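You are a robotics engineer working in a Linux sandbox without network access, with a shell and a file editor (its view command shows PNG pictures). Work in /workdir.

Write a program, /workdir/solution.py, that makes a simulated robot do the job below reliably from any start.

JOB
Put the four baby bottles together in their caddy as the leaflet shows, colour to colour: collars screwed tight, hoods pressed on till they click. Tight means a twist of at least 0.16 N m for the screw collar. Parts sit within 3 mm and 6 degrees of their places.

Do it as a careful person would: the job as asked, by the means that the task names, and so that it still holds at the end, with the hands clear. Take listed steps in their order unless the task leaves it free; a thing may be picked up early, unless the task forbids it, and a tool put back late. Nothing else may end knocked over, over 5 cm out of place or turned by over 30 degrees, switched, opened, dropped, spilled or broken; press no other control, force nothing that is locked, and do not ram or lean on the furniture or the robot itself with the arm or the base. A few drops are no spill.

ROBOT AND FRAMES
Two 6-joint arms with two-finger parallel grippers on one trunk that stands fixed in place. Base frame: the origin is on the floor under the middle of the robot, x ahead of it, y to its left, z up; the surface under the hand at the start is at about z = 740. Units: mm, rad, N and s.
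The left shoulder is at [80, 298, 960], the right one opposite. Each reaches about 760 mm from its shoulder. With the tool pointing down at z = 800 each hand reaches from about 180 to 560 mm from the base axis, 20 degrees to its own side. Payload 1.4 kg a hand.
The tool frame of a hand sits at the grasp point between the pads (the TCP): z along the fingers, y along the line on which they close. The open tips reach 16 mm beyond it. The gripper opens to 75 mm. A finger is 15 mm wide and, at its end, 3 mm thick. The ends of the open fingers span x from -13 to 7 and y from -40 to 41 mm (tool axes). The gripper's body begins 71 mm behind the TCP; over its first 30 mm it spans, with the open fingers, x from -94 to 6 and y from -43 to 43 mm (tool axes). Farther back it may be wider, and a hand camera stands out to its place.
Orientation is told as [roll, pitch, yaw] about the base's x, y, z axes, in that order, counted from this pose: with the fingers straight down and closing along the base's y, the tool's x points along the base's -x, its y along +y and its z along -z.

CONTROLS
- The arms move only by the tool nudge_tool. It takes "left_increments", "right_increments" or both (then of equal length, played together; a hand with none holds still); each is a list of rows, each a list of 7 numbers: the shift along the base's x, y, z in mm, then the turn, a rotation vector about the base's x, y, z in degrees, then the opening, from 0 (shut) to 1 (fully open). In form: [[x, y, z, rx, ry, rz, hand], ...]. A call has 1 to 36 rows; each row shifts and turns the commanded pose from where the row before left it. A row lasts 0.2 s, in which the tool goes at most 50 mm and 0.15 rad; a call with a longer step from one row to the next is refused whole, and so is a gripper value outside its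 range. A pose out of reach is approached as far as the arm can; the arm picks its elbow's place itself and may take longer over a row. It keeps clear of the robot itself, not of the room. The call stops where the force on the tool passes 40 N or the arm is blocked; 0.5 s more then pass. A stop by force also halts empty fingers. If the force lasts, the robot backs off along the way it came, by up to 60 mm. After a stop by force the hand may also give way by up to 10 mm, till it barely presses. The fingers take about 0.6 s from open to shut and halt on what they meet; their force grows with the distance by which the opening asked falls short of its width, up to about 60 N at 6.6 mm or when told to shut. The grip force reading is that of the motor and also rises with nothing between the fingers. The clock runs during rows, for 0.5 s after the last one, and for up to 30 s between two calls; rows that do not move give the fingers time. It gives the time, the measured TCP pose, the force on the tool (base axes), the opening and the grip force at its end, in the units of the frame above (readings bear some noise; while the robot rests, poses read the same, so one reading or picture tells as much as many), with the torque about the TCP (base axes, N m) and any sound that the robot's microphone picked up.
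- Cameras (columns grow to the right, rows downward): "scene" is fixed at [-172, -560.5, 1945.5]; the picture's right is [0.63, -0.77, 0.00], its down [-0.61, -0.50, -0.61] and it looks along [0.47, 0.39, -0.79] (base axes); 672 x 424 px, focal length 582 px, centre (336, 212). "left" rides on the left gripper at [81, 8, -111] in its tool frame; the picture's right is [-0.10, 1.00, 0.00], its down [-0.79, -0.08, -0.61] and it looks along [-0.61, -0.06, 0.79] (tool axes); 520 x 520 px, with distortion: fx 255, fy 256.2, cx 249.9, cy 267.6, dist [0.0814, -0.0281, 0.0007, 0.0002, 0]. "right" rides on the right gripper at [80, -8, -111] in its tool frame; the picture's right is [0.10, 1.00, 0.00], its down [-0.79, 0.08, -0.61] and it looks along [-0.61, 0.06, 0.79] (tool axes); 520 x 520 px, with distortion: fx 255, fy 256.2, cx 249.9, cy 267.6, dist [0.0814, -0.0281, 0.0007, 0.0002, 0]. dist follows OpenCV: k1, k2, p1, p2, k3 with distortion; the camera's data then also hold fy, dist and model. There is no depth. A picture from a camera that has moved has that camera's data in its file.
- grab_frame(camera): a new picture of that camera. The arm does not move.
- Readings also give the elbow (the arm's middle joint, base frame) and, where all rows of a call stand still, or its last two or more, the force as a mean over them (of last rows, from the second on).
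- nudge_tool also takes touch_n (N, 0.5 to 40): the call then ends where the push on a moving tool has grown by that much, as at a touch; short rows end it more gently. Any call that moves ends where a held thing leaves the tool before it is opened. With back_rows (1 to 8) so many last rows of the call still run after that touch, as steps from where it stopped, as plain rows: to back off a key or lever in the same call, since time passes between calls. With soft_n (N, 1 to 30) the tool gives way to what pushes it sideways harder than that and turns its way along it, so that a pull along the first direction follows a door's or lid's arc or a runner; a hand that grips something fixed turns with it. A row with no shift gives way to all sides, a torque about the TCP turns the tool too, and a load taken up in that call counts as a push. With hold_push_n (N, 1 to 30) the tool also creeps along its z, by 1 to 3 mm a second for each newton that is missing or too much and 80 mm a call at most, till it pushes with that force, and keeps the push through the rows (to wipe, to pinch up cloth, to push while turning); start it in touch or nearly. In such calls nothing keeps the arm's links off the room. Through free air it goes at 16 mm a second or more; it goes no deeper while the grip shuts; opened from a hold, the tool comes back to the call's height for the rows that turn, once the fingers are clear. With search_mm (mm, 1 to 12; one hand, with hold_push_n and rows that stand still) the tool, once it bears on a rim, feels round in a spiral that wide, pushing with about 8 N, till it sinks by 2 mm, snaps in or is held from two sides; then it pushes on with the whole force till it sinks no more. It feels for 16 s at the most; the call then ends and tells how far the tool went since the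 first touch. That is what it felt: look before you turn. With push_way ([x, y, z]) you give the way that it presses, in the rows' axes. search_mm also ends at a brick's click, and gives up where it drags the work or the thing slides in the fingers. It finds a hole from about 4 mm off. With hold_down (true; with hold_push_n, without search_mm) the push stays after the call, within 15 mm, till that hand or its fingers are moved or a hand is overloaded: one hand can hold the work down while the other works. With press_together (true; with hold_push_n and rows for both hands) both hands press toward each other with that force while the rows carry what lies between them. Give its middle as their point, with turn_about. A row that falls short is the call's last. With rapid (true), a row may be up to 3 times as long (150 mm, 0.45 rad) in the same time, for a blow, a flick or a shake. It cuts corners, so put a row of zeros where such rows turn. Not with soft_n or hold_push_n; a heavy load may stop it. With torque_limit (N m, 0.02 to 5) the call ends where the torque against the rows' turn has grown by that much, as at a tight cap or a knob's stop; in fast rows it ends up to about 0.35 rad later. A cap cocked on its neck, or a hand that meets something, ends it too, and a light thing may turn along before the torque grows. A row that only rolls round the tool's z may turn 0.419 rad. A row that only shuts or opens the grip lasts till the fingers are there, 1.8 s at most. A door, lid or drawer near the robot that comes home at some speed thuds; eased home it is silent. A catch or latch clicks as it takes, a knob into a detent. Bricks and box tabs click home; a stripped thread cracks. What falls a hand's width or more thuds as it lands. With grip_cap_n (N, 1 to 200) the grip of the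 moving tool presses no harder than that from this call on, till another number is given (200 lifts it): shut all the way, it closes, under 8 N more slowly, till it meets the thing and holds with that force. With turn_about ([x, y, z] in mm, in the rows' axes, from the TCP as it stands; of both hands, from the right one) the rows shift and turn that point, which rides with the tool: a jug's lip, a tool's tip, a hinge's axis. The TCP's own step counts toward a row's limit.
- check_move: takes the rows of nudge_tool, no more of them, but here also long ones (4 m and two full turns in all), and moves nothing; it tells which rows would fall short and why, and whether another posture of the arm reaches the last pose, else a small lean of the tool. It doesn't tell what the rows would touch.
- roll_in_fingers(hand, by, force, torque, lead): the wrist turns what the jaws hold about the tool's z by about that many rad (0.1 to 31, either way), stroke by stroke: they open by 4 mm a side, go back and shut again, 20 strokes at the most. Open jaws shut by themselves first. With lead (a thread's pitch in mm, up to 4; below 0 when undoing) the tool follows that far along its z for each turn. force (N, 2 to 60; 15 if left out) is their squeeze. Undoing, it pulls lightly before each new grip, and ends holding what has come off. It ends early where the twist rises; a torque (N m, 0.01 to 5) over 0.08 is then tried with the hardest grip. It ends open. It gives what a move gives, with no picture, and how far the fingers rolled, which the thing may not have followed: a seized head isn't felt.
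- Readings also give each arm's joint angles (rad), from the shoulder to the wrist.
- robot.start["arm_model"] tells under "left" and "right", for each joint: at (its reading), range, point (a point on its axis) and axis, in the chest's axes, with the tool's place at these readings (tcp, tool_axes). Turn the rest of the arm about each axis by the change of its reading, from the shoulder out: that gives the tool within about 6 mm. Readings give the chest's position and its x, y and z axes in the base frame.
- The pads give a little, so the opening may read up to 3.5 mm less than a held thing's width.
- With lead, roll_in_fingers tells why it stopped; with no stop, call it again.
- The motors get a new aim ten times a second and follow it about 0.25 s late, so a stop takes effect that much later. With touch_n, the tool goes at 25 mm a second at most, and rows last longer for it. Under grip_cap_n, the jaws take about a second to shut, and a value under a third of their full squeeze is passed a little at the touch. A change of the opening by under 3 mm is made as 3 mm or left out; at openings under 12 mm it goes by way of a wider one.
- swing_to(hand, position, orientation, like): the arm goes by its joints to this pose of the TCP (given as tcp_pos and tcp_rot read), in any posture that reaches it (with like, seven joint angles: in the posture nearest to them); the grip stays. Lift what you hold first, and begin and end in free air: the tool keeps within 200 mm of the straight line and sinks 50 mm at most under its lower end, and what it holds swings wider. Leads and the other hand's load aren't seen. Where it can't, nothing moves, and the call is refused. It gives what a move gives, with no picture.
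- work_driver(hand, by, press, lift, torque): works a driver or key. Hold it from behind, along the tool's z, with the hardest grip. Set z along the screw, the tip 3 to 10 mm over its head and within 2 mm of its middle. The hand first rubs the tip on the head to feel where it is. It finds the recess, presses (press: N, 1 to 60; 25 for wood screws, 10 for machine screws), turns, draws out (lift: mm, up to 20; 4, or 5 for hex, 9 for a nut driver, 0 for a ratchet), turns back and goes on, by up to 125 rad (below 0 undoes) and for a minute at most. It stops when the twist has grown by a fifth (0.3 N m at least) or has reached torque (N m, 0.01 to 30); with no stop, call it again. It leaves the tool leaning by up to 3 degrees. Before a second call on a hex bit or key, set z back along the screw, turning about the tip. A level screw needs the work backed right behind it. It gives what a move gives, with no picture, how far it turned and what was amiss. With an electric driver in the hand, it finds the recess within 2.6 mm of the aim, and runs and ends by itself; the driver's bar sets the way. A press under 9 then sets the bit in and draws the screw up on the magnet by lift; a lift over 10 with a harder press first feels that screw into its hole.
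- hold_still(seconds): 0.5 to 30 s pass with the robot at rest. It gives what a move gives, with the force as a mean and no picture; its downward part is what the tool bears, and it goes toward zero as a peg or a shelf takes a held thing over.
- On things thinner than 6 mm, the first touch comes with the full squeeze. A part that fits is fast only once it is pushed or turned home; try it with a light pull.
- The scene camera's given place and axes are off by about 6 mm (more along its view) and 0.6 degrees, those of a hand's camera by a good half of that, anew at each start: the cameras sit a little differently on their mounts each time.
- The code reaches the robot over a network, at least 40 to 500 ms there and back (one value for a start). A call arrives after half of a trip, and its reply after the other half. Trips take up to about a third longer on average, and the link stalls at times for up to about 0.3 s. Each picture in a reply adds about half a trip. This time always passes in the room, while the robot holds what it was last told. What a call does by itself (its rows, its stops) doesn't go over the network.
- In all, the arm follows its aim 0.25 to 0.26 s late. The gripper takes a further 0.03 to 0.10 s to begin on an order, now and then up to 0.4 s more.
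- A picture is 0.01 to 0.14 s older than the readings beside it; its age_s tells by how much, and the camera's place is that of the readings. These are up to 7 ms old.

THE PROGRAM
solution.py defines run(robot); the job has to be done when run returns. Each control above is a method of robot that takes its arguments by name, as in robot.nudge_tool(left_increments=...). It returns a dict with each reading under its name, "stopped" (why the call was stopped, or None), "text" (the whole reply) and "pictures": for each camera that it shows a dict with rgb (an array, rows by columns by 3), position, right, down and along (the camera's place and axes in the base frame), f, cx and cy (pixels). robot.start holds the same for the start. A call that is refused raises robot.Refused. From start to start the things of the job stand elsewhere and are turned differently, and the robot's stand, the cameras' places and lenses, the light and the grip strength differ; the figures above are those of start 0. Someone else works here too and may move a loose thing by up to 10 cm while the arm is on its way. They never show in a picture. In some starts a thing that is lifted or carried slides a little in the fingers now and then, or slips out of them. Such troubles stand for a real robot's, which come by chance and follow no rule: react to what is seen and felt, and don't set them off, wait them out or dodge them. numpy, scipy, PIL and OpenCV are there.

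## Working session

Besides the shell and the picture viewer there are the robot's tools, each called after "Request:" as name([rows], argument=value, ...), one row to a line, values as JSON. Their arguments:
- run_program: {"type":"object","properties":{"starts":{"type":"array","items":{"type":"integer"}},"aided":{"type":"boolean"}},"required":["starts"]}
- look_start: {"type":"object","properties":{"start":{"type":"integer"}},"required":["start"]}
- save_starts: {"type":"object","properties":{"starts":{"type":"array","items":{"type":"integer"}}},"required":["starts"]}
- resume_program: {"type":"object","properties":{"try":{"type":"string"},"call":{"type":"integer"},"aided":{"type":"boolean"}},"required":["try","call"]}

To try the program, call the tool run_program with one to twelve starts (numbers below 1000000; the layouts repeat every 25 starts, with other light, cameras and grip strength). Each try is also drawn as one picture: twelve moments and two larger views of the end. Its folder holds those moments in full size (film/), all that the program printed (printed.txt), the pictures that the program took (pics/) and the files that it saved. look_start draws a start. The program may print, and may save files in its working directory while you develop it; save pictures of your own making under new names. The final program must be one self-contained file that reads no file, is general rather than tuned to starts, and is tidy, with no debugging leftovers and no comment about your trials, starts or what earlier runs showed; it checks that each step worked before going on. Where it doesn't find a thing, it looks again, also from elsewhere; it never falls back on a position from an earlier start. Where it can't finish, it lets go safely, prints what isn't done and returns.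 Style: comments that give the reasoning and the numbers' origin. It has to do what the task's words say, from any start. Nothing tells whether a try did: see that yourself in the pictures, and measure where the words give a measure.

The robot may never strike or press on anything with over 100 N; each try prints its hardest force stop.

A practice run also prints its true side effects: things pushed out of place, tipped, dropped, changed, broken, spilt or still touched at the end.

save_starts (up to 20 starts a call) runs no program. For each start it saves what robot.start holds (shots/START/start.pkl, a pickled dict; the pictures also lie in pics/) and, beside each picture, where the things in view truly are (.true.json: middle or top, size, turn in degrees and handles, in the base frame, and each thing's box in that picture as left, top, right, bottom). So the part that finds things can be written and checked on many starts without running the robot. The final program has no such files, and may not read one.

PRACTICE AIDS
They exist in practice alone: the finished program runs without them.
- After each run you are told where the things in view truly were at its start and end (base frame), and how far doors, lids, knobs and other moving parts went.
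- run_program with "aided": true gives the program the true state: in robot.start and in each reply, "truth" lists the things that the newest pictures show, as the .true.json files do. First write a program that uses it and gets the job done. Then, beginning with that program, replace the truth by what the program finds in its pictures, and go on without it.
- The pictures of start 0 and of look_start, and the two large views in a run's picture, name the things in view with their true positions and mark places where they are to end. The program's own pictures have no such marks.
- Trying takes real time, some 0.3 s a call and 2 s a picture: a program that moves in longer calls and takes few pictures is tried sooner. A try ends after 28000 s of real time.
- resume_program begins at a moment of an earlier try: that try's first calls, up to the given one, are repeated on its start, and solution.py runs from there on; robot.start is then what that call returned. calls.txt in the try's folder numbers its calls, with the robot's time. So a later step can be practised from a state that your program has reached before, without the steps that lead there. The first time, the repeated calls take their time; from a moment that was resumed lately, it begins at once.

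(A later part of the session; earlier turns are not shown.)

Request:
run_program(starts=[0], aided=true)

```text
start 0: the program ran to its end; ended at 42 s after 47 calls; force stops 0; side effects: none; picture: runs/004_start0/film.png
truly, at the start (base frame, mm): bottle caddy middle [560.0, 132.0, 756.0], turned -91.0 degrees; baby bottle middle [493.0, 352.0, 790.0], turned -177.0 degrees; vent tube middle [548.0, -385.0, 753.0], turned 68.0 degrees; teat middle [330.0, -35.0, 760.0], turned 8.0 degrees; baby bottle middle [453.0, 242.0, 790.0], turned 150.0 degrees; vent tube middle [647.0, -384.0, 753.0], turned 136.0 degrees; teat middle [472.0, -18.0, 760.0], turned 119.0 degrees; baby bottle middle [623.0, 359.0, 790.0], turned -49.0 degrees; vent tube middle [582.0, -199.0, 753.0], turned -107.0 degrees; teat middle [661.0, -4.0, 760.0], turned 149.0 degrees; baby bottle middle [752.0, 442.0, 790.0], turned 114.0 degrees; vent tube middle [400.0, -384.0, 753.0], turned 55.0 degrees; teat middle [658.0, -142.0, 760.0], turned 13.0 degrees; screw collar middle [385.0, -123.0, 749.0], turned -92.0 degrees; bottle hood middle [432.0, 532.0, 764.0], turned -18.0 degrees; screw collar middle [466.0, -132.0, 749.0], turned -92.0 degrees
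truly, at the end (base frame, mm): bottle caddy middle [560.0, 132.0, 756.0], turned -91.0 degrees; baby bottle middle [493.0, 352.0, 790.0], turned -177.0 degrees; vent tube middle [548.0, -385.0, 753.0], turned 68.0 degrees; teat middle [330.0, -35.0, 760.0], turned 8.0 degrees; baby bottle middle [453.0, 242.0, 790.0], turned 150.0 degrees; vent tube middle [647.0, -384.0, 753.0], turned 136.0 degrees; teat middle [472.0, -18.0, 760.0], turned 119.0 degrees; baby bottle middle [623.0, 359.0, 790.0], turned -49.0 degrees; vent tube middle [582.0, -199.0, 753.0], turned -107.0 degrees; teat middle [661.0, -4.0, 760.0], turned 149.0 degrees; baby bottle middle [752.0, 442.0, 790.0], turned 114.0 degrees; vent tube middle [400.0, -384.0, 753.0], turned 55.0 degrees; teat middle [658.0, -142.0, 760.0], turned 13.0 degrees; screw collar middle [400.0, -52.0, 749.0], turned -90.0 degrees; bottle hood middle [432.0, 532.0, 764.0], turned -18.0 degrees; screw collar middle [466.0, -132.0, 749.0], turned -92.0 degrees
[]
 r t 13.4 cmd [ 390. -300. 1050.] err [-1.8 -0.3 -0.3] [0.1 0.  0. ] F [-1.3, -0.1, -1.3] [0.05, 0.05, -0.03] w 75.0 0.1  []
 r t 15.3 cmd [ 330.3 -110.7 1050. ] err [-2.3 -2.  -0.7] [0.2 0.2 0. ] F [-3.2, -3.5, -3.9] [-0.02, 0.02, 0.09] w 75.0 0.2  []
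 r t 17.2 cmd [ 390. -300. 1050.] err [-2.2 -1.5 -2.6] [-0.   0.2  0.1] F [3.9, 0.1, 2.6] [-0.03, 0.09, 0.0] w 75.0 0.1  []
 l t 19.4 cmd [ 560.  120. 1020.] err [-1.7  1.6  0.8] [-0.  -0.1  0.3] F [-7.6, 2.3, -3.6] [-0.03, -0.04, 0.06] w 75.0 0.1  []
 l t 20.6 cmd [ 620.   60. 1010.] err [-0.6 -0.6  0.7] [ 0.  -0.2 -0.1] F [-10.3, 5.8, -4.4] [-0.03, -0.03, -0.05] w 75.0 0.0  []
 l t 22.3 cmd [560. 130. 900.] err [ 1.2 -3.5  2.7] [-0.2 -1.   0. ] F [8.1, -3.0, 1.3] [0.08, 0.07, 0.01] w 75.0 0.1  []
 l t 23.6 cmd [560.  90. 830.] err [ 0.6 -1.2  3.2] [-0.3 -0.5 -0. ] F [6.1, -2.6, 0.4] [0.02, 0.08, -0.08] w 75.0 0.1  []
 l t 24.9 cmd [560. 130. 900.] err [-2.7 -1.6 -4.2] [0.3 0.1 0.1] F [1.7, -0.9, -1.5] [-0.03, -0.08, 0.02] w 75.0 0.0  []
 l t 26.5 cmd [453. 242. 900.] err [-0.5 -1.9 -4.2] [ 0.1 -0.  -0.3] F [5.9, -0.9, 0.4] [0.02, -0.05, -0.06] w 75.0 0.1  []
 l t 27.3 cmd [453. 242. 865.] err [ 0.  -0.9  2.4] [-0.  -0.6 -0.2] F [2.3, -1.0, 2.3] [0.04, 0.09, 0.03] w 75.0 0.2  []
 l t 28.6 cmd [453. 242. 950.] err [-0.4  0.9 -1.2] [ 0.  -0.3  0. ] F [-7.3, 0.7, -3.0] [0.02, -0.08, 0.05] w 75.0 0.1  []
 l t 30.0 cmd [ 390.  300. 1050.] err [-1.3  0.6  0.9] [ 0.2 -0.2 -0. ] F [3.6, -1.2, 3.9] [0.0, 0.15, -0.01] w 75.0 0.2  []
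 r t 31.6 cmd [ 400. -384.  900.] err [-2.3 -0.2  2.5] [ 0.1 -0.2 -0.1] F [0.8, 0.0, 0.8] [0.01, 0.03, -0.04] w 75.0 0.1  []
 r t 32.6 cmd [ 400. -384.  840.] err [ 0.3 -0.9  3.5] [ 0.1 -0.3 -0.1] F [0.1, 0.2, 1.6] [0.02, 0.04, -0.01] w 75.0 0.1  []
 r t 33.7 cmd [ 400. -384.  900.] err [-1.4 -0.3 -2.5] [ 0.2  0.3 -0.1] F [-5.4, 1.2, -1.9] [0.01, -0.06, -0.04] w 75.0 0.1  []
 r t 36.0 cmd [ 385. -123.  880.] err [ 0.5 -0.6  1. ] [0.3 0.1 0.2] F [-7.5, -2.9, -0.7] [0.06, -0.01, -0.06] w 75.0 0.0  []
 r t 37.2 cmd [ 385. -123.  790.] err [2.9 0.4 2.7] [ 0.3 -0.  -0. ] F [0.3, 0.0, 1.1] [0.0, 0.05, -0.01] w 75.0 0.1  []
 r t 38.7 cmd [330. -35. 830.] err [-2.7 -2.4 -3.3] [-0.2  0.6  0.1] F [-2.3, -1.8, -1.6] [0.0, -0.06, 0.06] w 75.0 0.1  []
 r t 40.0 cmd [330. -35. 805.] err [-0.4 -1.8 -0.5] [-0.3  0.4  0.3] F [4.4, 3.7, -1.0] [-0.07, 0.07, 0.06] w 75.0 0.1  []
 r t 41.9 cmd [ 330. -135.  950.] err [-3.4 -1.2 -1.3] [-0.1  0.2  0. ] F [-2.8, -2.1, -2.1] [0.0, -0.06, -0.03] w 75.0 0.0  []
```

```bash
cd /workdir; ls -la runs/004_start0 runs/004_start0/*/ | head -70; head -40 runs/004_start0/printed.txt | cut -c1-600; head -8 runs/004_start0/calls.txt | cut -c1-300; python3 - <<'E'
import pickle,cv2,numpy as np
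L=pickle.load(open('runs/004_start0/log.pkl','rb'))
print([ (i,l['tag']) for i,l in enumerate(L)])
def mont(ids,name,n=3,f=1):
    a=[cv2.resize(L[i]['pic']['rgb'][:,:,::-1],None,fx=f,fy=f,interpolation=cv2.INTER_CUBIC) for i in ids]
    while len(a)%n:a.append(a[0]*0)
    cv2.imwrite(name,np.vstack([np.hstack(a[k:k+n]) for k in range(0,len(a),n)]))
mont(range(1,7),'tmp/a.png');mont(range(7,13),'tmp/b.png');mont(range(13,19),'tmp/c.png')
E
```

```text
runs/004_start0:
total 16616
drwxr-xr-x 4 agent agent     4096 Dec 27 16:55 .
drwxr-xr-x 4 agent agent     4096 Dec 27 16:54 ..
-rw-r--r-- 1 agent agent      968 Jan  1  1970 calls.txt
drwxr-xr-x 2 agent agent     4096 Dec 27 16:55 film
-rw-r--r-- 1 agent agent  1429508 Jan  1  1970 film.png
-rw-r--r-- 1 agent agent 15543248 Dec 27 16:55 log.pkl
drwxr-xr-x 2 agent agent     4096 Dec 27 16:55 pics
-rw-r--r-- 1 agent agent     4788 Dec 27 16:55 printed.txt
-rw-r--r-- 1 agent agent     4907 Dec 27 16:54 solution.py

runs/004_start0/film/:
total 3580
drwxr-xr-x 2 agent agent   4096 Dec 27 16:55 .
drwxr-xr-x 4 agent agent   4096 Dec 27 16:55 ..
-rw-r--r-- 1 agent agent 339428 Jan  1  1970 00_0s.png
-rw-r--r-- 1 agent agent 296977 Jan  1  1970 01_6s.png
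-rw-r--r-- 1 agent agent 296977 Jan  1  1970 02_6s.png
-rw-r--r-- 1 agent agent 297412 Jan  1  1970 03_12s.png
-rw-r--r-- 1 agent agent 297898 Jan  1  1970 04_17s.png
-rw-r--r-- 1 agent agent 295347 Jan  1  1970 05_22s.png
-rw-r--r-- 1 agent agent 295347 Jan  1  1970 06_22s.png
-rw-r--r-- 1 agent agent 294182 Jan  1  1970 07_27s.png
-rw-r--r-- 1 agent agent 298607 Jan  1  1970 08_33s.png
-rw-r--r-- 1 agent agent 293766 Jan  1  1970 09_39s.png
-rw-r--r-- 1 agent agent 293766 Jan  1  1970 10_39s.png
-rw-r--r-- 1 agent agent 338063 Jan  1  1970 11_42s.png

runs/004_start0/pics/:
total 7304
drwxr-xr-x 2 agent agent   4096 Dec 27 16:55 .
drwxr-xr-x 4 agent agent   4096 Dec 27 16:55 ..
-rw-r--r-- 1 agent agent    273 Jan  1  1970 000_left.json
-rw-r--r-- 1 agent agent 313695 Jan  1  1970 000_left.png
-rw-r--r-- 1 agent agent    276 Jan  1  1970 000_right.json
-rw-r--r-- 1 agent agent 328474 Jan  1  1970 000_right.png
-rw-r--r-- 1 agent agent    193 Jan  1  1970 000_scene.json
-rw-r--r-- 1 agent agent 414781 Jan  1  1970 000_scene.png
-rw-r--r-- 1 agent agent    274 Jan  1  1970 004_left.json
-rw-r--r-- 1 agent agent 311977 Jan  1  1970 004_left.png
-rw-r--r-- 1 agent agent    274 Jan  1  1970 006_left.json
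-rw-r--r-- 1 agent agent 342948 Jan  1  1970 006_left.png
-rw-r--r-- 1 agent agent    274 Jan  1  1970 009_left.json
-rw-r--r-- 1 agent agent 323766 Jan  1  1970 009_left.png
-rw-r--r-- 1 agent agent    272 Jan  1  1970 011_left.json
-rw-r--r-- 1 agent agent 355034 Jan  1  1970 011_left.png
-rw-r--r-- 1 agent agent    276 Jan  1  1970 015_right.json
-rw-r--r-- 1 agent agent 333361 Jan  1  1970 015_right.png
-rw-r--r-- 1 agent agent    273 Jan  1  1970 017_right.json
-rw-r--r-- 1 agent agent 339801 Jan  1  1970 017_right.png
-rw-r--r-- 1 agent agent    274 Jan  1  1970 019_right.json
-rw-r--r-- 1 agent agent 360610 Jan  1  1970 019_right.png
-rw-r--r-- 1 agent agent    275 Jan  1  1970 023_left.json
-rw-r--r-- 1 agent agent 340872 Jan  1  1970 023_left.png
-rw-r--r-- 1 agent agent    275 Jan  1  1970 025_left.json
-rw-r--r-- 1 agent agent 341691 Jan  1  1970 025_left.png
-rw-r--r-- 1 agent agent    274 Jan  1  1970 028_left.json
-rw-r--r-- 1 agent agent 331781 Jan  1  1970 028_left.png
-rw-r--r-- 1 agent agent    274 Jan  1  1970 030_left.json
-rw-r--r-- 1 agent agent 329518 Jan  1  1970 030_left.png
-rw-r--r-- 1 agent agent    274 Jan  1  1970 033_left.json
-rw-r--r-- 1 agent agent 311010 Jan  1  1970 033_left.png
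-rw-r--r-- 1 agent agent    274 Jan  1  1970 036_left.json
-rw-r--r-- 1 agent agent 307930 Jan  1  1970 036_left.png
-rw-r--r-- 1 agent agent    275 Jan  1  1970 040_right.json
-rw-r--r-- 1 agent agent 320905 Jan  1  1970 040_right.png
-rw-r--r-- 1 agent agent    270 Jan  1  1970 043_right.json
-rw-r--r-- 1 agent agent 313989 Jan  1  1970 043_right.png
-rw-r--r-- 1 agent agent    273 Jan  1  1970 046_right.json
/workdir/runs/004_start0 True
dict_keys(['stopped', 'text', 'clock', 'left_tcp_pos', 'left_tcp_rot', 'left_force', 'left_moment', 'left_grip_width', 'left_gripper_force', 'left_joint angles', 'left_elbow', 'right_tcp_pos', 'right_tcp_rot', 'right_force', 'right_moment', 'right_grip_width', 'right_gripper_force', 'right_joint angles', 'right_elbow', 'chest position', 'chest axes', 'truth', 'pictures', 'arm_model'])
 l t 0.8 cmd [330.6 268.1 958.2] err [0.1 0.1 0. ] [0. 0. 0.] F [0.4, 0.6, 0.0] [-0.01, -0.01, -0.02] w 75.0 0.1  []
 l t 1.6 cmd [330.6 268.1 958.2] err [0.1 0.1 0. ] [0. 0. 0.] F [0.5, 0.0, -0.1] [-0.02, -0.02, 0.01] w 75.0 0.1  []
 l t 2.3 cmd [330.6 268.1 958.2] err [0.1 0.1 0. ] [0. 0. 0.] F [-0.3, -0.8, 0.1] [-0.01, -0.02, 0.02] w 75.0 0.1  []
clock: 2.3
left_tcp_pos: [330.7, 268.2, 958.2]
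left_tcp_rot: [0.004, -0.002, 0.0]
left_force: [-0.3, -0.8, 0.1]
left_mean force: [0.35, 0.21, 0.05]
left_moment: [-0.01, -0.02, 0.02]
left_grip_width: 75.0
left_gripper_force: 0.1
left_joint angles: [0.103, 0.169, 0.0, 1.726, 1.243, 1.574, 0.103]
left_elbow: [123.9, 292.9, 1220.1]
right_tcp_pos: [298.8, -401.1, 954.3]
right_tcp_rot: [-0.011, 0.0, -0.004]
right_force: [0.8, 0.1, -0.9]
right_mean force: [-0.08, 0.31, -0.15]
right_moment: [-0.02, 0.02, -0.02]
right_grip_width: 75.0
right_gripper_force: 0.0
right_joint angles: [-0.339, 0.11, 0.0, 1.812, 1.216, 1.581, -0.335]
right_elbow: [106.0, -315.9, 1221.9]
left joints allow a turn about the tool's z of: [2.269, -1.92]
chest position: [-0.1, -0.1, 960.0]
chest axes: [[1.0, 0.0, 0.0], [0.0, 1.0, 0.0], [0.0, 0.0, 1.0]]
dict_keys(['stopped', 'text', 'taken', 'truth', 'pictures']) taken
 l t 4.4 cmd [ 345.8  465.  1050. ] err [-1.7 -2.5  0. ] [0.2 0.6 0. ] F [-3.0, -2.2, -3.4] [0.01, -0.01, 0.08] w 75.0 0.1  []
 l t 6.1 cmd [ 390.  300. 1050.] err [-1.2 -1.4  1.3] [-0.2 -0.1  0.2] F [1.6, 1.2, 1.6] [0.01, 0.05, 0.02] w 75.0 0.1  []
 l t 8.1 cmd [ 330.3  110.7 1050. ] err [-1.5  0.6 -1.4] [-0.1  0.1  0.3] F [-5.8, 2.7, -4.2] [-0.04, -0.08, 0.09] w 75.0 0.0  []
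 l t 10.0 cmd [ 390.  300. 1050.] err [-0.5  0.9  0.4] [0.1 0.1 0. ] F [-1.6, -1.3, 0.0] [0.04, -0.02, 0.03] w 75.0 0.1  []
 r t 11.8 cmd [ 345.8 -465.  1050. ] err [-1.5  0.7 -1.2] [0.3 0.7 0.6] F [3.4, -1.9, 2.3] [0.02, 0.05, 0.1] w 75.0 0.1  []
 r t 13.4 cmd [ 390. -300. 1050.] err [-1.8 -0.3 -0.3] [0.1 0.  0. ] F [-1.3, -0.1, -1.3] [0.05, 0.05, -0.03] w 75.0 0.1  []
 r t 15.3 cmd [ 330.3 -110.7 1050. ] err [-2.3 -2.  -0.7] [0.2 0.2 0. ] F [-3.2, -3.5, -3.9] [-0.02, 0.02, 0.09] w 75.0 0.2  []
 r t 17.2 cmd [ 390. -300. 1050.] err [-2.2 -1.5 -2.6] [-0.   0.2  0.1] F [3.9, 0.1, 2.6] [-0.03, 0.09, 0.0] w 75.0 0.1  []
 l t 19.4 cmd [ 560.  120. 1020.] err [-1.7  1.6  0.8] [-0.  -0.1  0.3] F [-7.6, 2.3, -3.6] [-0.03, -0.04, 0.06] w 75.0 0.1  []
 l t 20.6 cmd [ 620.   60. 1010.] err [-0.6 -0.6  0.7] [ 0.  -0.2 -0.1] F [-10.3, 5.8, -4.4] [-0.03, -0.03, -0.05] w 75.0 0.0  []
 l t 22.3 cmd [560. 130. 900.] err [ 1.2 -3.5  2.7] [-0.2 -1.   0. ] F [8.1, -3.0, 1.3] [0.08, 0.07, 0.01] w 75.0 0.1  []
 l t 23.6 cmd [560.  90. 830.] err [ 0.6 -1.2  3.2] [-0.3 -0.5 -0. ] F [6.1, -2.6, 0.4] [0.02, 0.08, -0.08] w 75.0 0.1  []
1 0.8 s nudge_tool
2 1.6 s nudge_tool
3 2.3 s nudge_tool
4 2.4 s grab_frame
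5 4.4 s nudge_tool
6 4.5 s grab_frame
7 6.1 s nudge_tool
8 6.2 s grab_frame
[(0, ''), (1, 'survey'), (2, 'survey'), (3, 'survey'), (4, 'survey'), (5, 'survey'), (6, 'survey'), (7, 'leaf'), (8, 'leaf'), (9, 'caddy'), (10, 'caddy'), (11, 'bottle'), (12, 'bottle'), (13, 'vent'), (14, 'vent'), (15, 'collar'), (16, 'collar'), (17, 'teat'), (18, 'teat')]
```

View /workdir/tmp/a.png

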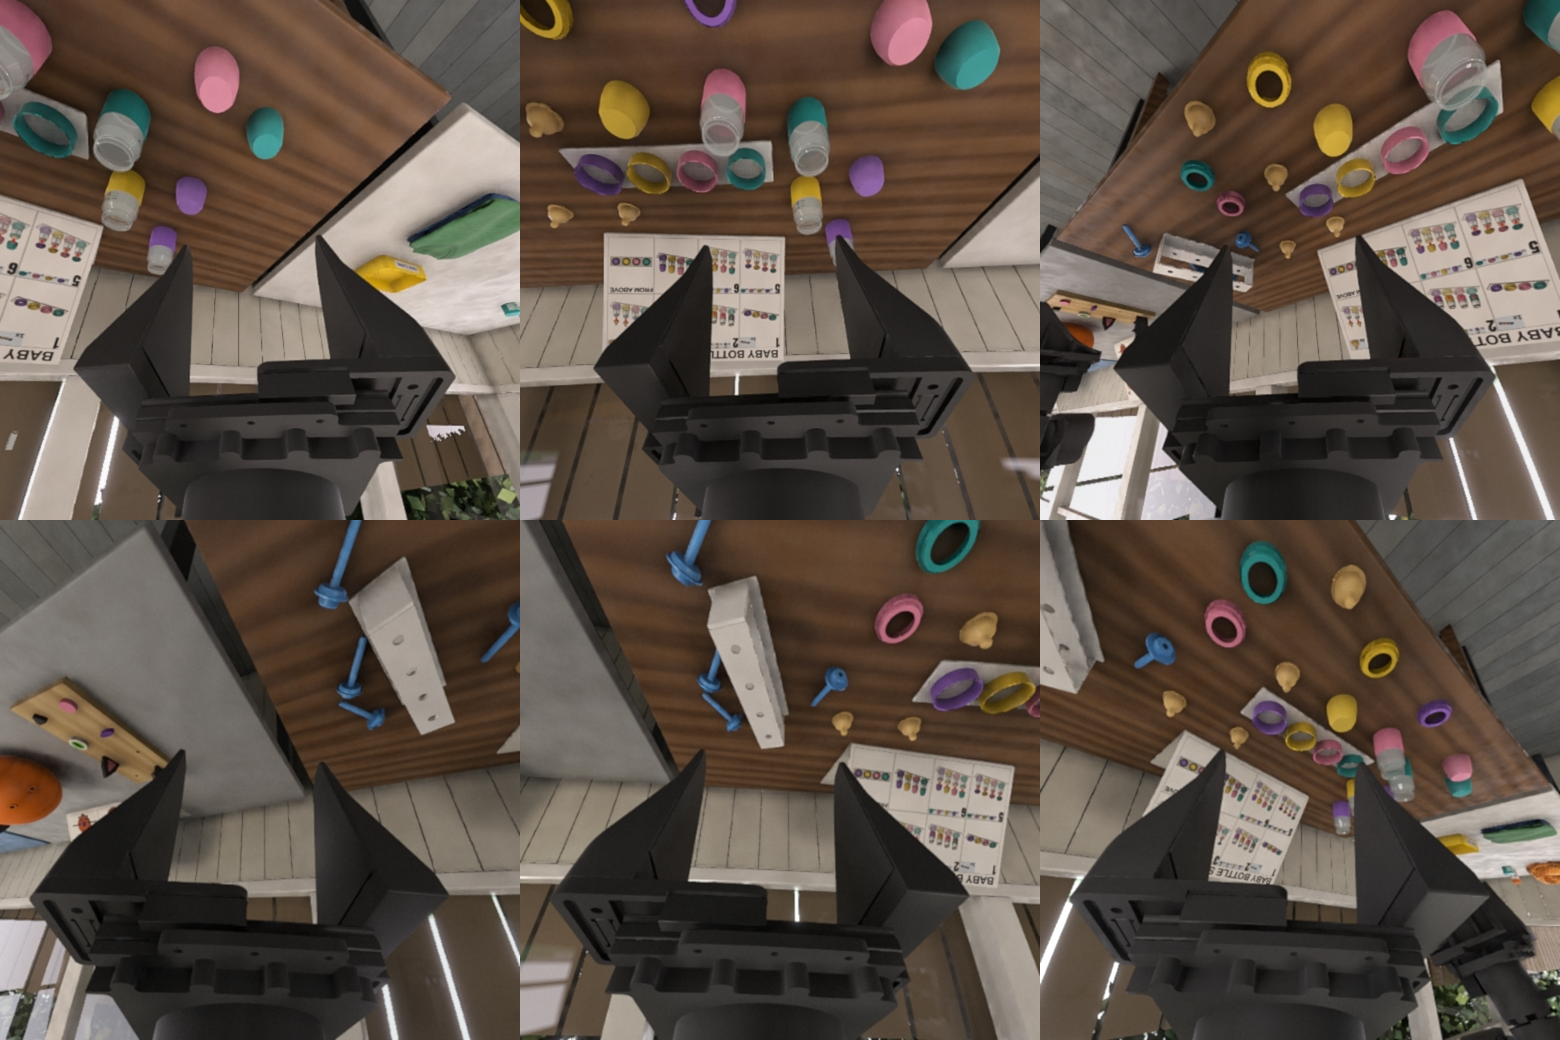

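View /workdir/tmp/b.png

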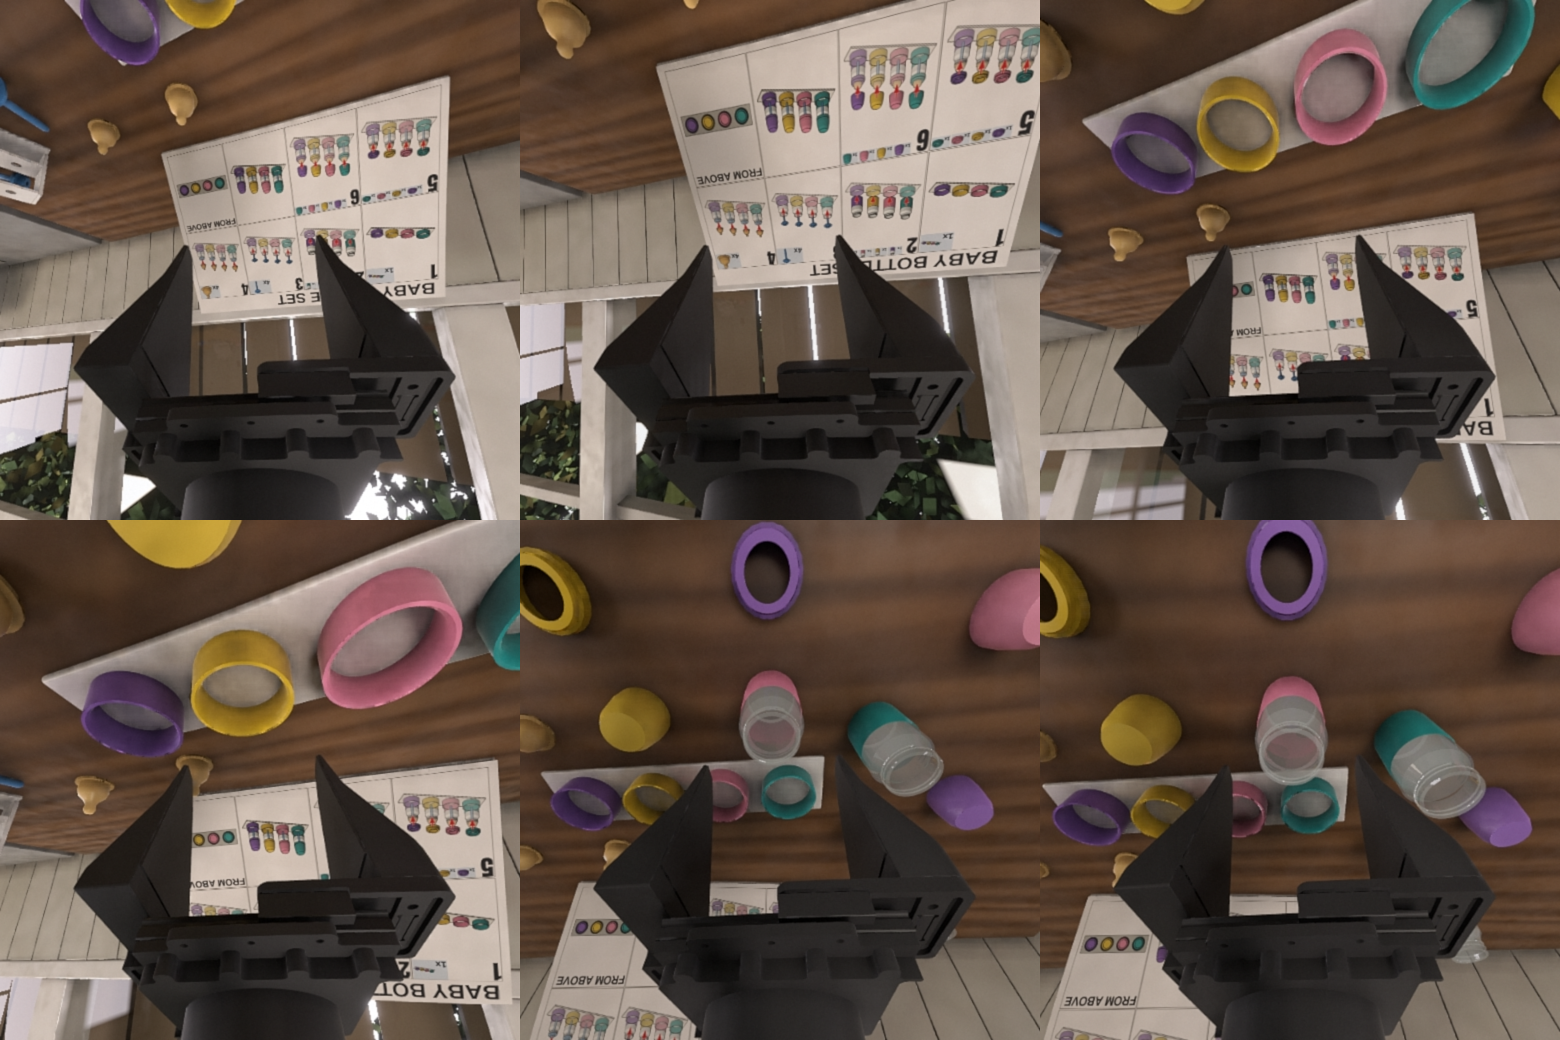

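View /workdir/tmp/c.png

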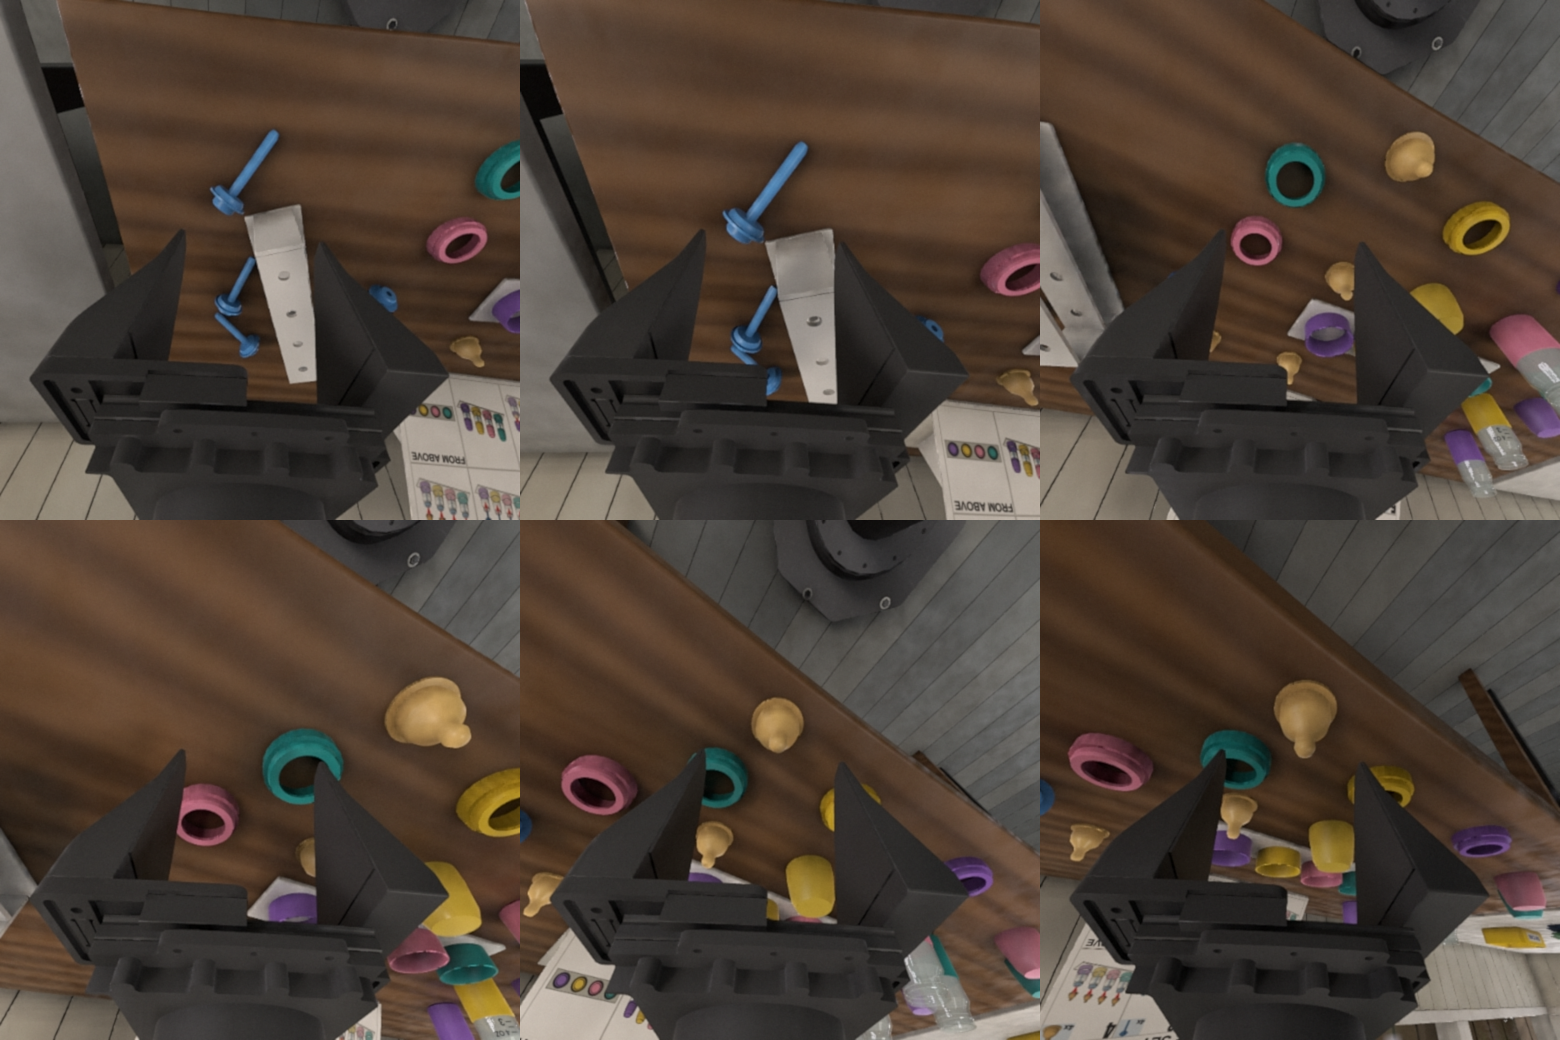

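```bash
cd /workdir; python3 - <<'E'
import pickle,cv2,numpy as np
L=pickle.load(open('runs/004_start0/log.pkl','rb'))
def crop(i,x,y,s=65,f=4):
    im=cv2.copyMakeBorder(L[i]['pic']['rgb'][:,:,::-1],100,100,100,100,0)
    return cv2.resize(im[y-s+100:y+s+100,x-s+100:x+s+100],None,fx=f,fy=f,interpolation=cv2.INTER_CUBIC)
a=[crop(14,245,195),crop(16,430,190),crop(16,480,280),crop(12,390,245),crop(10,242,165),crop(16,480,415)]
cv2.imwrite('tmp/a.png',np.vstack([np.hstack(a[:3]),np.hstack(a[3:])]))
im=L[8]['pic']['rgb'][::-1,::-1,::-1][220:520,0:400]
cv2.imwrite('tmp/b.png',cv2.resize(im,None,fx=3.5,fy=3.5,interpolation=cv2.INTER_CUBIC))
print(L[16]['g']['truth'])
E
```

```text
[{'name': 'bottle caddy', 'centre': [560.0, 132.0, 756.0], 'size': [335.0, 80.0, 32.0], 'yaw': -91.0, 'tilt': 0, 'foot_top_z': [740.0, 772.0]}, {'name': 'baby bottle', 'centre': [493.0, 352.0, 790.0], 'size': [54.0, 54.0, 100.0], 'yaw': -177.0, 'tilt': 0, 'foot_top_z': [740.0, 840.0]}, {'name': 'vent tube', 'centre': [548.0, -385.0, 753.0], 'size': [41.0, 40.0, 88.0], 'yaw': 68.0, 'tilt': 78, 'foot_top_z': [724.0, 781.0]}, {'name': 'teat', 'centre': [330.0, -35.0, 760.0], 'size': [41.0, 39.0, 40.0], 'yaw': 8.0, 'tilt': 0, 'foot_top_z': [740.0, 780.0]}, {'name': 'baby bottle', 'centre': [453.0, 242.0, 790.0], 'size': [54.0, 54.0, 100.0], 'yaw': 150.0, 'tilt': 0, 'foot_top_z': [740.0, 840.0]}, {'name': 'vent tube', 'centre': [647.0, -384.0, 753.0], 'size': [41.0, 40.0, 88.0], 'yaw': 136.0, 'tilt': 78, 'foot_top_z': [724.0, 781.0]}, {'name': 'teat', 'centre': [472.0, -18.0, 760.0], 'size': [41.0, 39.0, 40.0], 'yaw': 119.0, 'tilt': 0, 'foot_top_z': [740.0, 780.0]}, {'name': 'baby bottle', 'centre': [623.0, 359.0, 790.0], 'size': [54.0, 54.0, 100.0], 'yaw': -49.0, 'tilt': 0, 'foot_top_z': [740.0, 840.0]},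 {'name': 'vent tube', 'centre': [582.0, -199.0, 753.0], 'size': [41.0, 40.0, 88.0], 'yaw': -107.0, 'tilt': 78, 'foot_top_z': [724.0, 781.0]}, {'name': 'teat', 'centre': [661.0, -4.0, 760.0], 'size': [41.0, 39.0, 40.0], 'yaw': 149.0, 'tilt': 0, 'foot_top_z': [740.0, 780.0]}, {'name': 'baby bottle', 'centre': [752.0, 442.0, 790.0], 'size': [54.0, 54.0, 100.0], 'yaw': 114.0, 'tilt': 0, 'foot_top_z': [740.0, 840.0]}, {'name': 'vent tube', 'centre': [400.0, -384.0, 753.0], 'size': [41.0, 40.0, 88.0], 'yaw': 55.0, 'tilt': 78, 'foot_top_z': [724.0, 781.0]}, {'name': 'teat', 'centre': [658.0, -142.0, 760.0], 'size': [41.0, 39.0, 40.0], 'yaw': 13.0, 'tilt': 0, 'foot_top_z': [740.0, 780.0]}, {'name': 'screw collar', 'centre': [395.0, -79.0, 749.0], 'size': [55.0, 55.0, 18.0], 'yaw': -92.0, 'tilt': 0, 'foot_top_z': [740.0, 758.0]}, {'name': 'bottle hood', 'centre': [432.0, 532.0, 764.0], 'size': [55.0, 55.0, 48.0], 'yaw': -18.0, 'tilt': 0, 'foot_top_z': [740.0, 788.0]}, {'name': 'screw collar', 'centre': [466.0, -132.0, 749.0], 'size': [55.0, 55.0, 18.0], 'yaw': -92.0, 'tilt': 0, 'foot_top_z': [740.0, 758.0]}]
```

View /workdir/tmp/a.png

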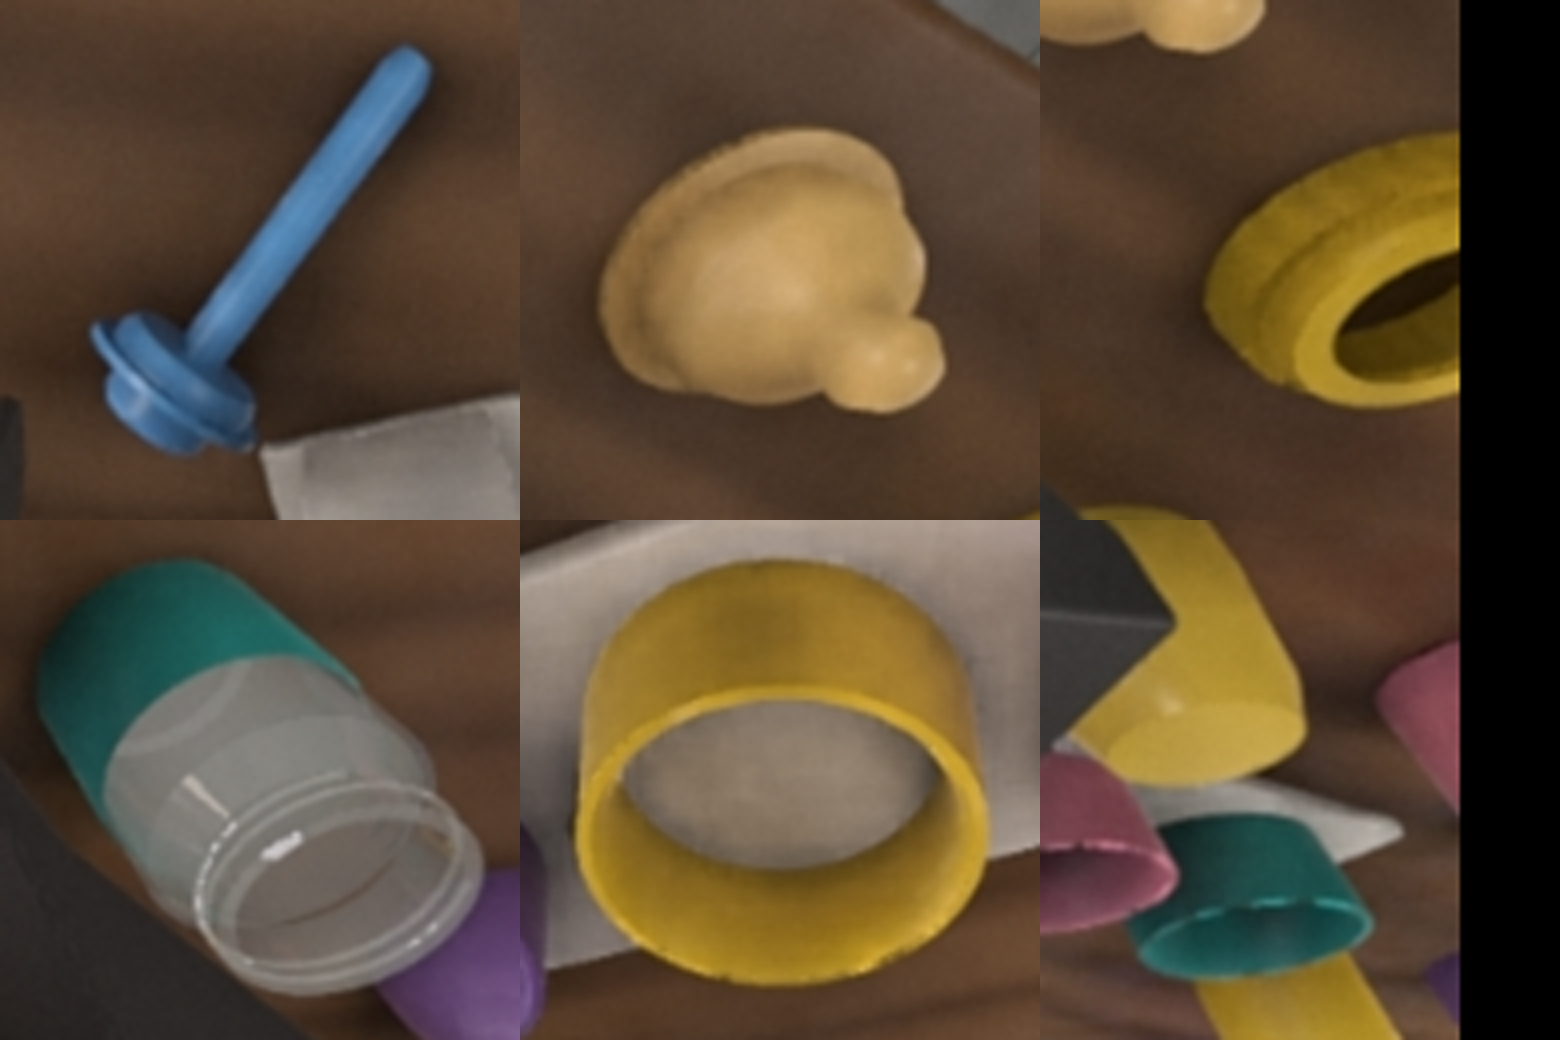

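View /workdir/tmp/b.png

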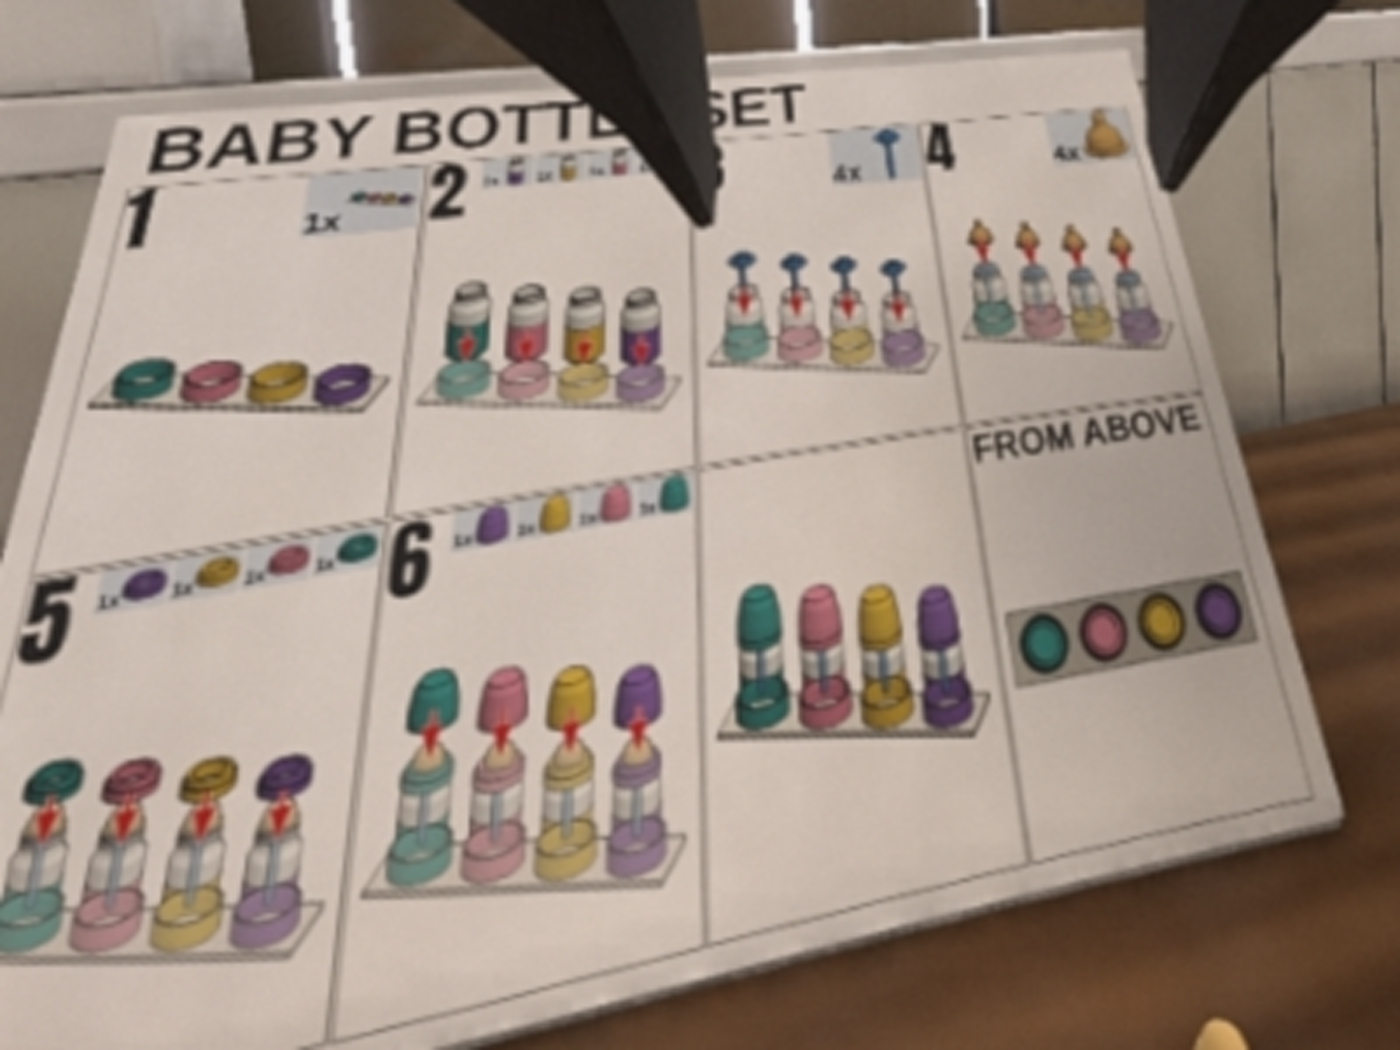

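```bash
cd /workdir; cat > tmp/col.py <<'E'
import cv2,numpy as np
np.set_printoptions(precision=2,suppress=True,linewidth=170)
H=np.zeros((256,360))
for i in range(25):
  for c in('left','right'):
    im=cv2.imread(f'shots/{i}/pics/000_{c}.png')[:,:,::-1].astype(np.float32)
    g=im[425:515,170:340].reshape(-1,3).mean(0)
    wb=im*g.mean()/g
    hsv=cv2.cvtColor(wb/255,cv2.COLOR_RGB2HSV)
    t=(hsv[...,0]>10)&(hsv[...,0]<33)&(hsv[...,1]>.3)
    tm=np.median(wb[t],0)
    if i<12:print(i,c,g,g/g.mean(),tm,tm/tm.mean(),np.percentile(hsv[...,0][t],[5,50,95]),np.percentile(hsv[...,2][t],[5,50,95]), 'noise',np.std(im[470:500,200:300]-cv2.GaussianBlur(im,(0,0),2)[470:500,200:300]))
    m=hsv[...,2]>.12
    np.add.at(H,((hsv[...,1][m]*255).astype(int),hsv[...,0][m].astype(int)%360),1)
v=np.log1p(H);v=(v/v.max()*255).astype(np.uint8)
v=cv2.applyColorMap(cv2.resize(v,None,fx=4,fy=3,interpolation=0),cv2.COLORMAP_JET)
for h in range(0,360,20):cv2.putText(v,str(h),(h*4,760),0,.5,(255,255,255));cv2.line(v,(h*4,0),(h*4,768),(90,90,90))
for s in range(10):cv2.line(v,(0,int(s*76.8)),(1440,int(s*76.8)),(90,90,90))
cv2.imwrite('tmp/a.png',v)
E
python3 tmp/col.py
```

```text
0 left [47.81 44.63 43.33] [1.06 0.99 0.96] [81.41 60.85 44.91] [1.3  0.98 0.72] [23.67 26.83 29.23] [0.21 0.32 0.41] noise 0.89633805
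0 right [46.8  44.46 42.85] [1.05 0.99 0.96] [81.19 62.34 45.91] [1.29 0.99 0.73] [24.52 27.19 29.43] [0.22 0.32 0.39] noise 1.6027383
1 left [49.25 48.   48.06] [1.02 0.99 0.99] [94.41 70.64 51.4 ] [1.31 0.98 0.71] [24.   27.   29.49] [0.23 0.37 0.49] noise 2.135587
1 right [43.67 42.84 43.28] [1.01 0.99 1.  ] [82.22 61.6  44.98] [1.31 0.98 0.71] [24.16 27.1  29.79] [0.21 0.32 0.4 ] noise 1.7602764
2 left [30.96 31.13 30.82] [1.   1.01 1.  ] [91.04 68.64 51.25] [1.29 0.98 0.73] [21.62 25.33 27.99] [0.26 0.36 0.47] noise 1.0292614
2 right [53.88 53.46 54.23] [1.   0.99 1.01] [95.96 73.54 56.61] [1.27 0.98 0.75] [21.88 26.3  29.73] [0.27 0.38 0.48] noise 1.8890454
3 left [28.41 26.97 27.09] [1.03 0.98 0.99] [78.39 59.11 43.64] [1.3  0.98 0.72] [23.45 26.48 28.79] [0.22 0.31 0.38] noise 0.8587917
3 right [47.27 41.44 39.42] [1.11 0.97 0.92] [75.   57.72 43.33] [1.28 0.98 0.74] [23.55 27.3  30.14] [0.19 0.29 0.36] noise 1.4307592
4 left [42.52 41.54 41.69] [1.01 0.99 0.99] [98.58 73.66 55.3 ] [1.3  0.97 0.73] [22.17 25.64 28.08] [0.26 0.39 0.53] noise 1.5089065
4 right [47.21 45.67 45.73] [1.02 0.99 0.99] [84.17 63.74 47.49] [1.29 0.98 0.73] [23.01 26.65 29.77] [0.24 0.33 0.4 ] noise 1.7595534
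5 left [45.1  41.58 40.  ] [1.07 0.98 0.95] [78.65 59.92 44.33] [1.29 0.98 0.73] [22.44 26.65 30.35] [0.21 0.31 0.42] noise 1.7235171
5 right [49.3  46.77 47.  ] [1.03 0.98 0.99] [85.12 64.24 48.71] [1.29 0.97 0.74] [23.67 26.62 29.3 ] [0.24 0.33 0.42] noise 1.1534272
6 left [28.92 27.5  25.16] [1.06 1.01 0.93] [78.05 58.34 44.31] [1.3  0.97 0.74] [22.61 25.72 28.45] [0.2  0.31 0.45] noise 0.90321183
6 right [55.68 50.86 48.14] [1.08 0.99 0.93] [87.04 66.91 50.34] [1.28 0.98 0.74] [23.94 27.   29.28] [0.23 0.34 0.44] noise 0.87355137
7 left [42.11 41.23 41.34] [1.01 0.99 0.99] [105.59  77.62  57.31] [1.32 0.97 0.71] [22.24 25.62 28.43] [0.27 0.41 0.55] noise 1.7031481
7 right [59.02 58.7  58.58] [1. 1. 1.] [94.59 72.09 54.17] [1.28 0.98 0.74] [23.18 26.12 28.25] [0.25 0.37 0.45] noise 1.2008185
8 left [36.58 32.63 29.86] [1.11 0.99 0.9 ] [90.27 67.82 50.87] [1.3  0.97 0.73] [22.7  26.4  29.54] [0.22 0.35 0.45] noise 1.4670346
8 right [54.32 50.14 46.9 ] [1.08 0.99 0.93] [85.45 65.41 48.41] [1.29 0.98 0.73] [24.25 27.11 29.73] [0.21 0.34 0.44] noise 2.1316826
9 left [36.74 35.53 34.25] [1.03 1.   0.96] [72.48 54.96 40.43] [1.3  0.98 0.72] [22.52 26.58 30.  ] [0.19 0.28 0.36] noise 2.2312024
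9 right [56.26 55.7  55.09] [1.01 1.   0.99] [90.07 69.98 53.57] [1.26 0.98 0.75] [22.58 26.76 30.27] [0.26 0.35 0.42] noise 2.1000175
10 left [51.35 49.22 47.49] [1.04 1.   0.96] [81.7  61.16 44.69] [1.31 0.98 0.71] [23.92 26.7  29.4 ] [0.2  0.32 0.44] noise 1.6835427
10 right [42.31 41.5  40.94] [1.02 1.   0.98] [83.54 62.13 45.71] [1.31 0.97 0.72] [23.99 26.73 29.47] [0.22 0.33 0.4 ] noise 2.1462612
11 left [41.45 39.37 36.47] [1.06 1.01 0.93] [77.34 58.6  43.95] [1.29 0.98 0.73] [22.96 26.4  29.13] [0.21 0.3  0.39] noise 0.9352682
11 right [49.13 45.91 43.83] [1.06 0.99 0.95] [80.09 59.49 43.3 ] [1.31 0.98 0.71] [21.98 27.02 31.19] [0.22 0.31 0.39] noise 2.4335406
```

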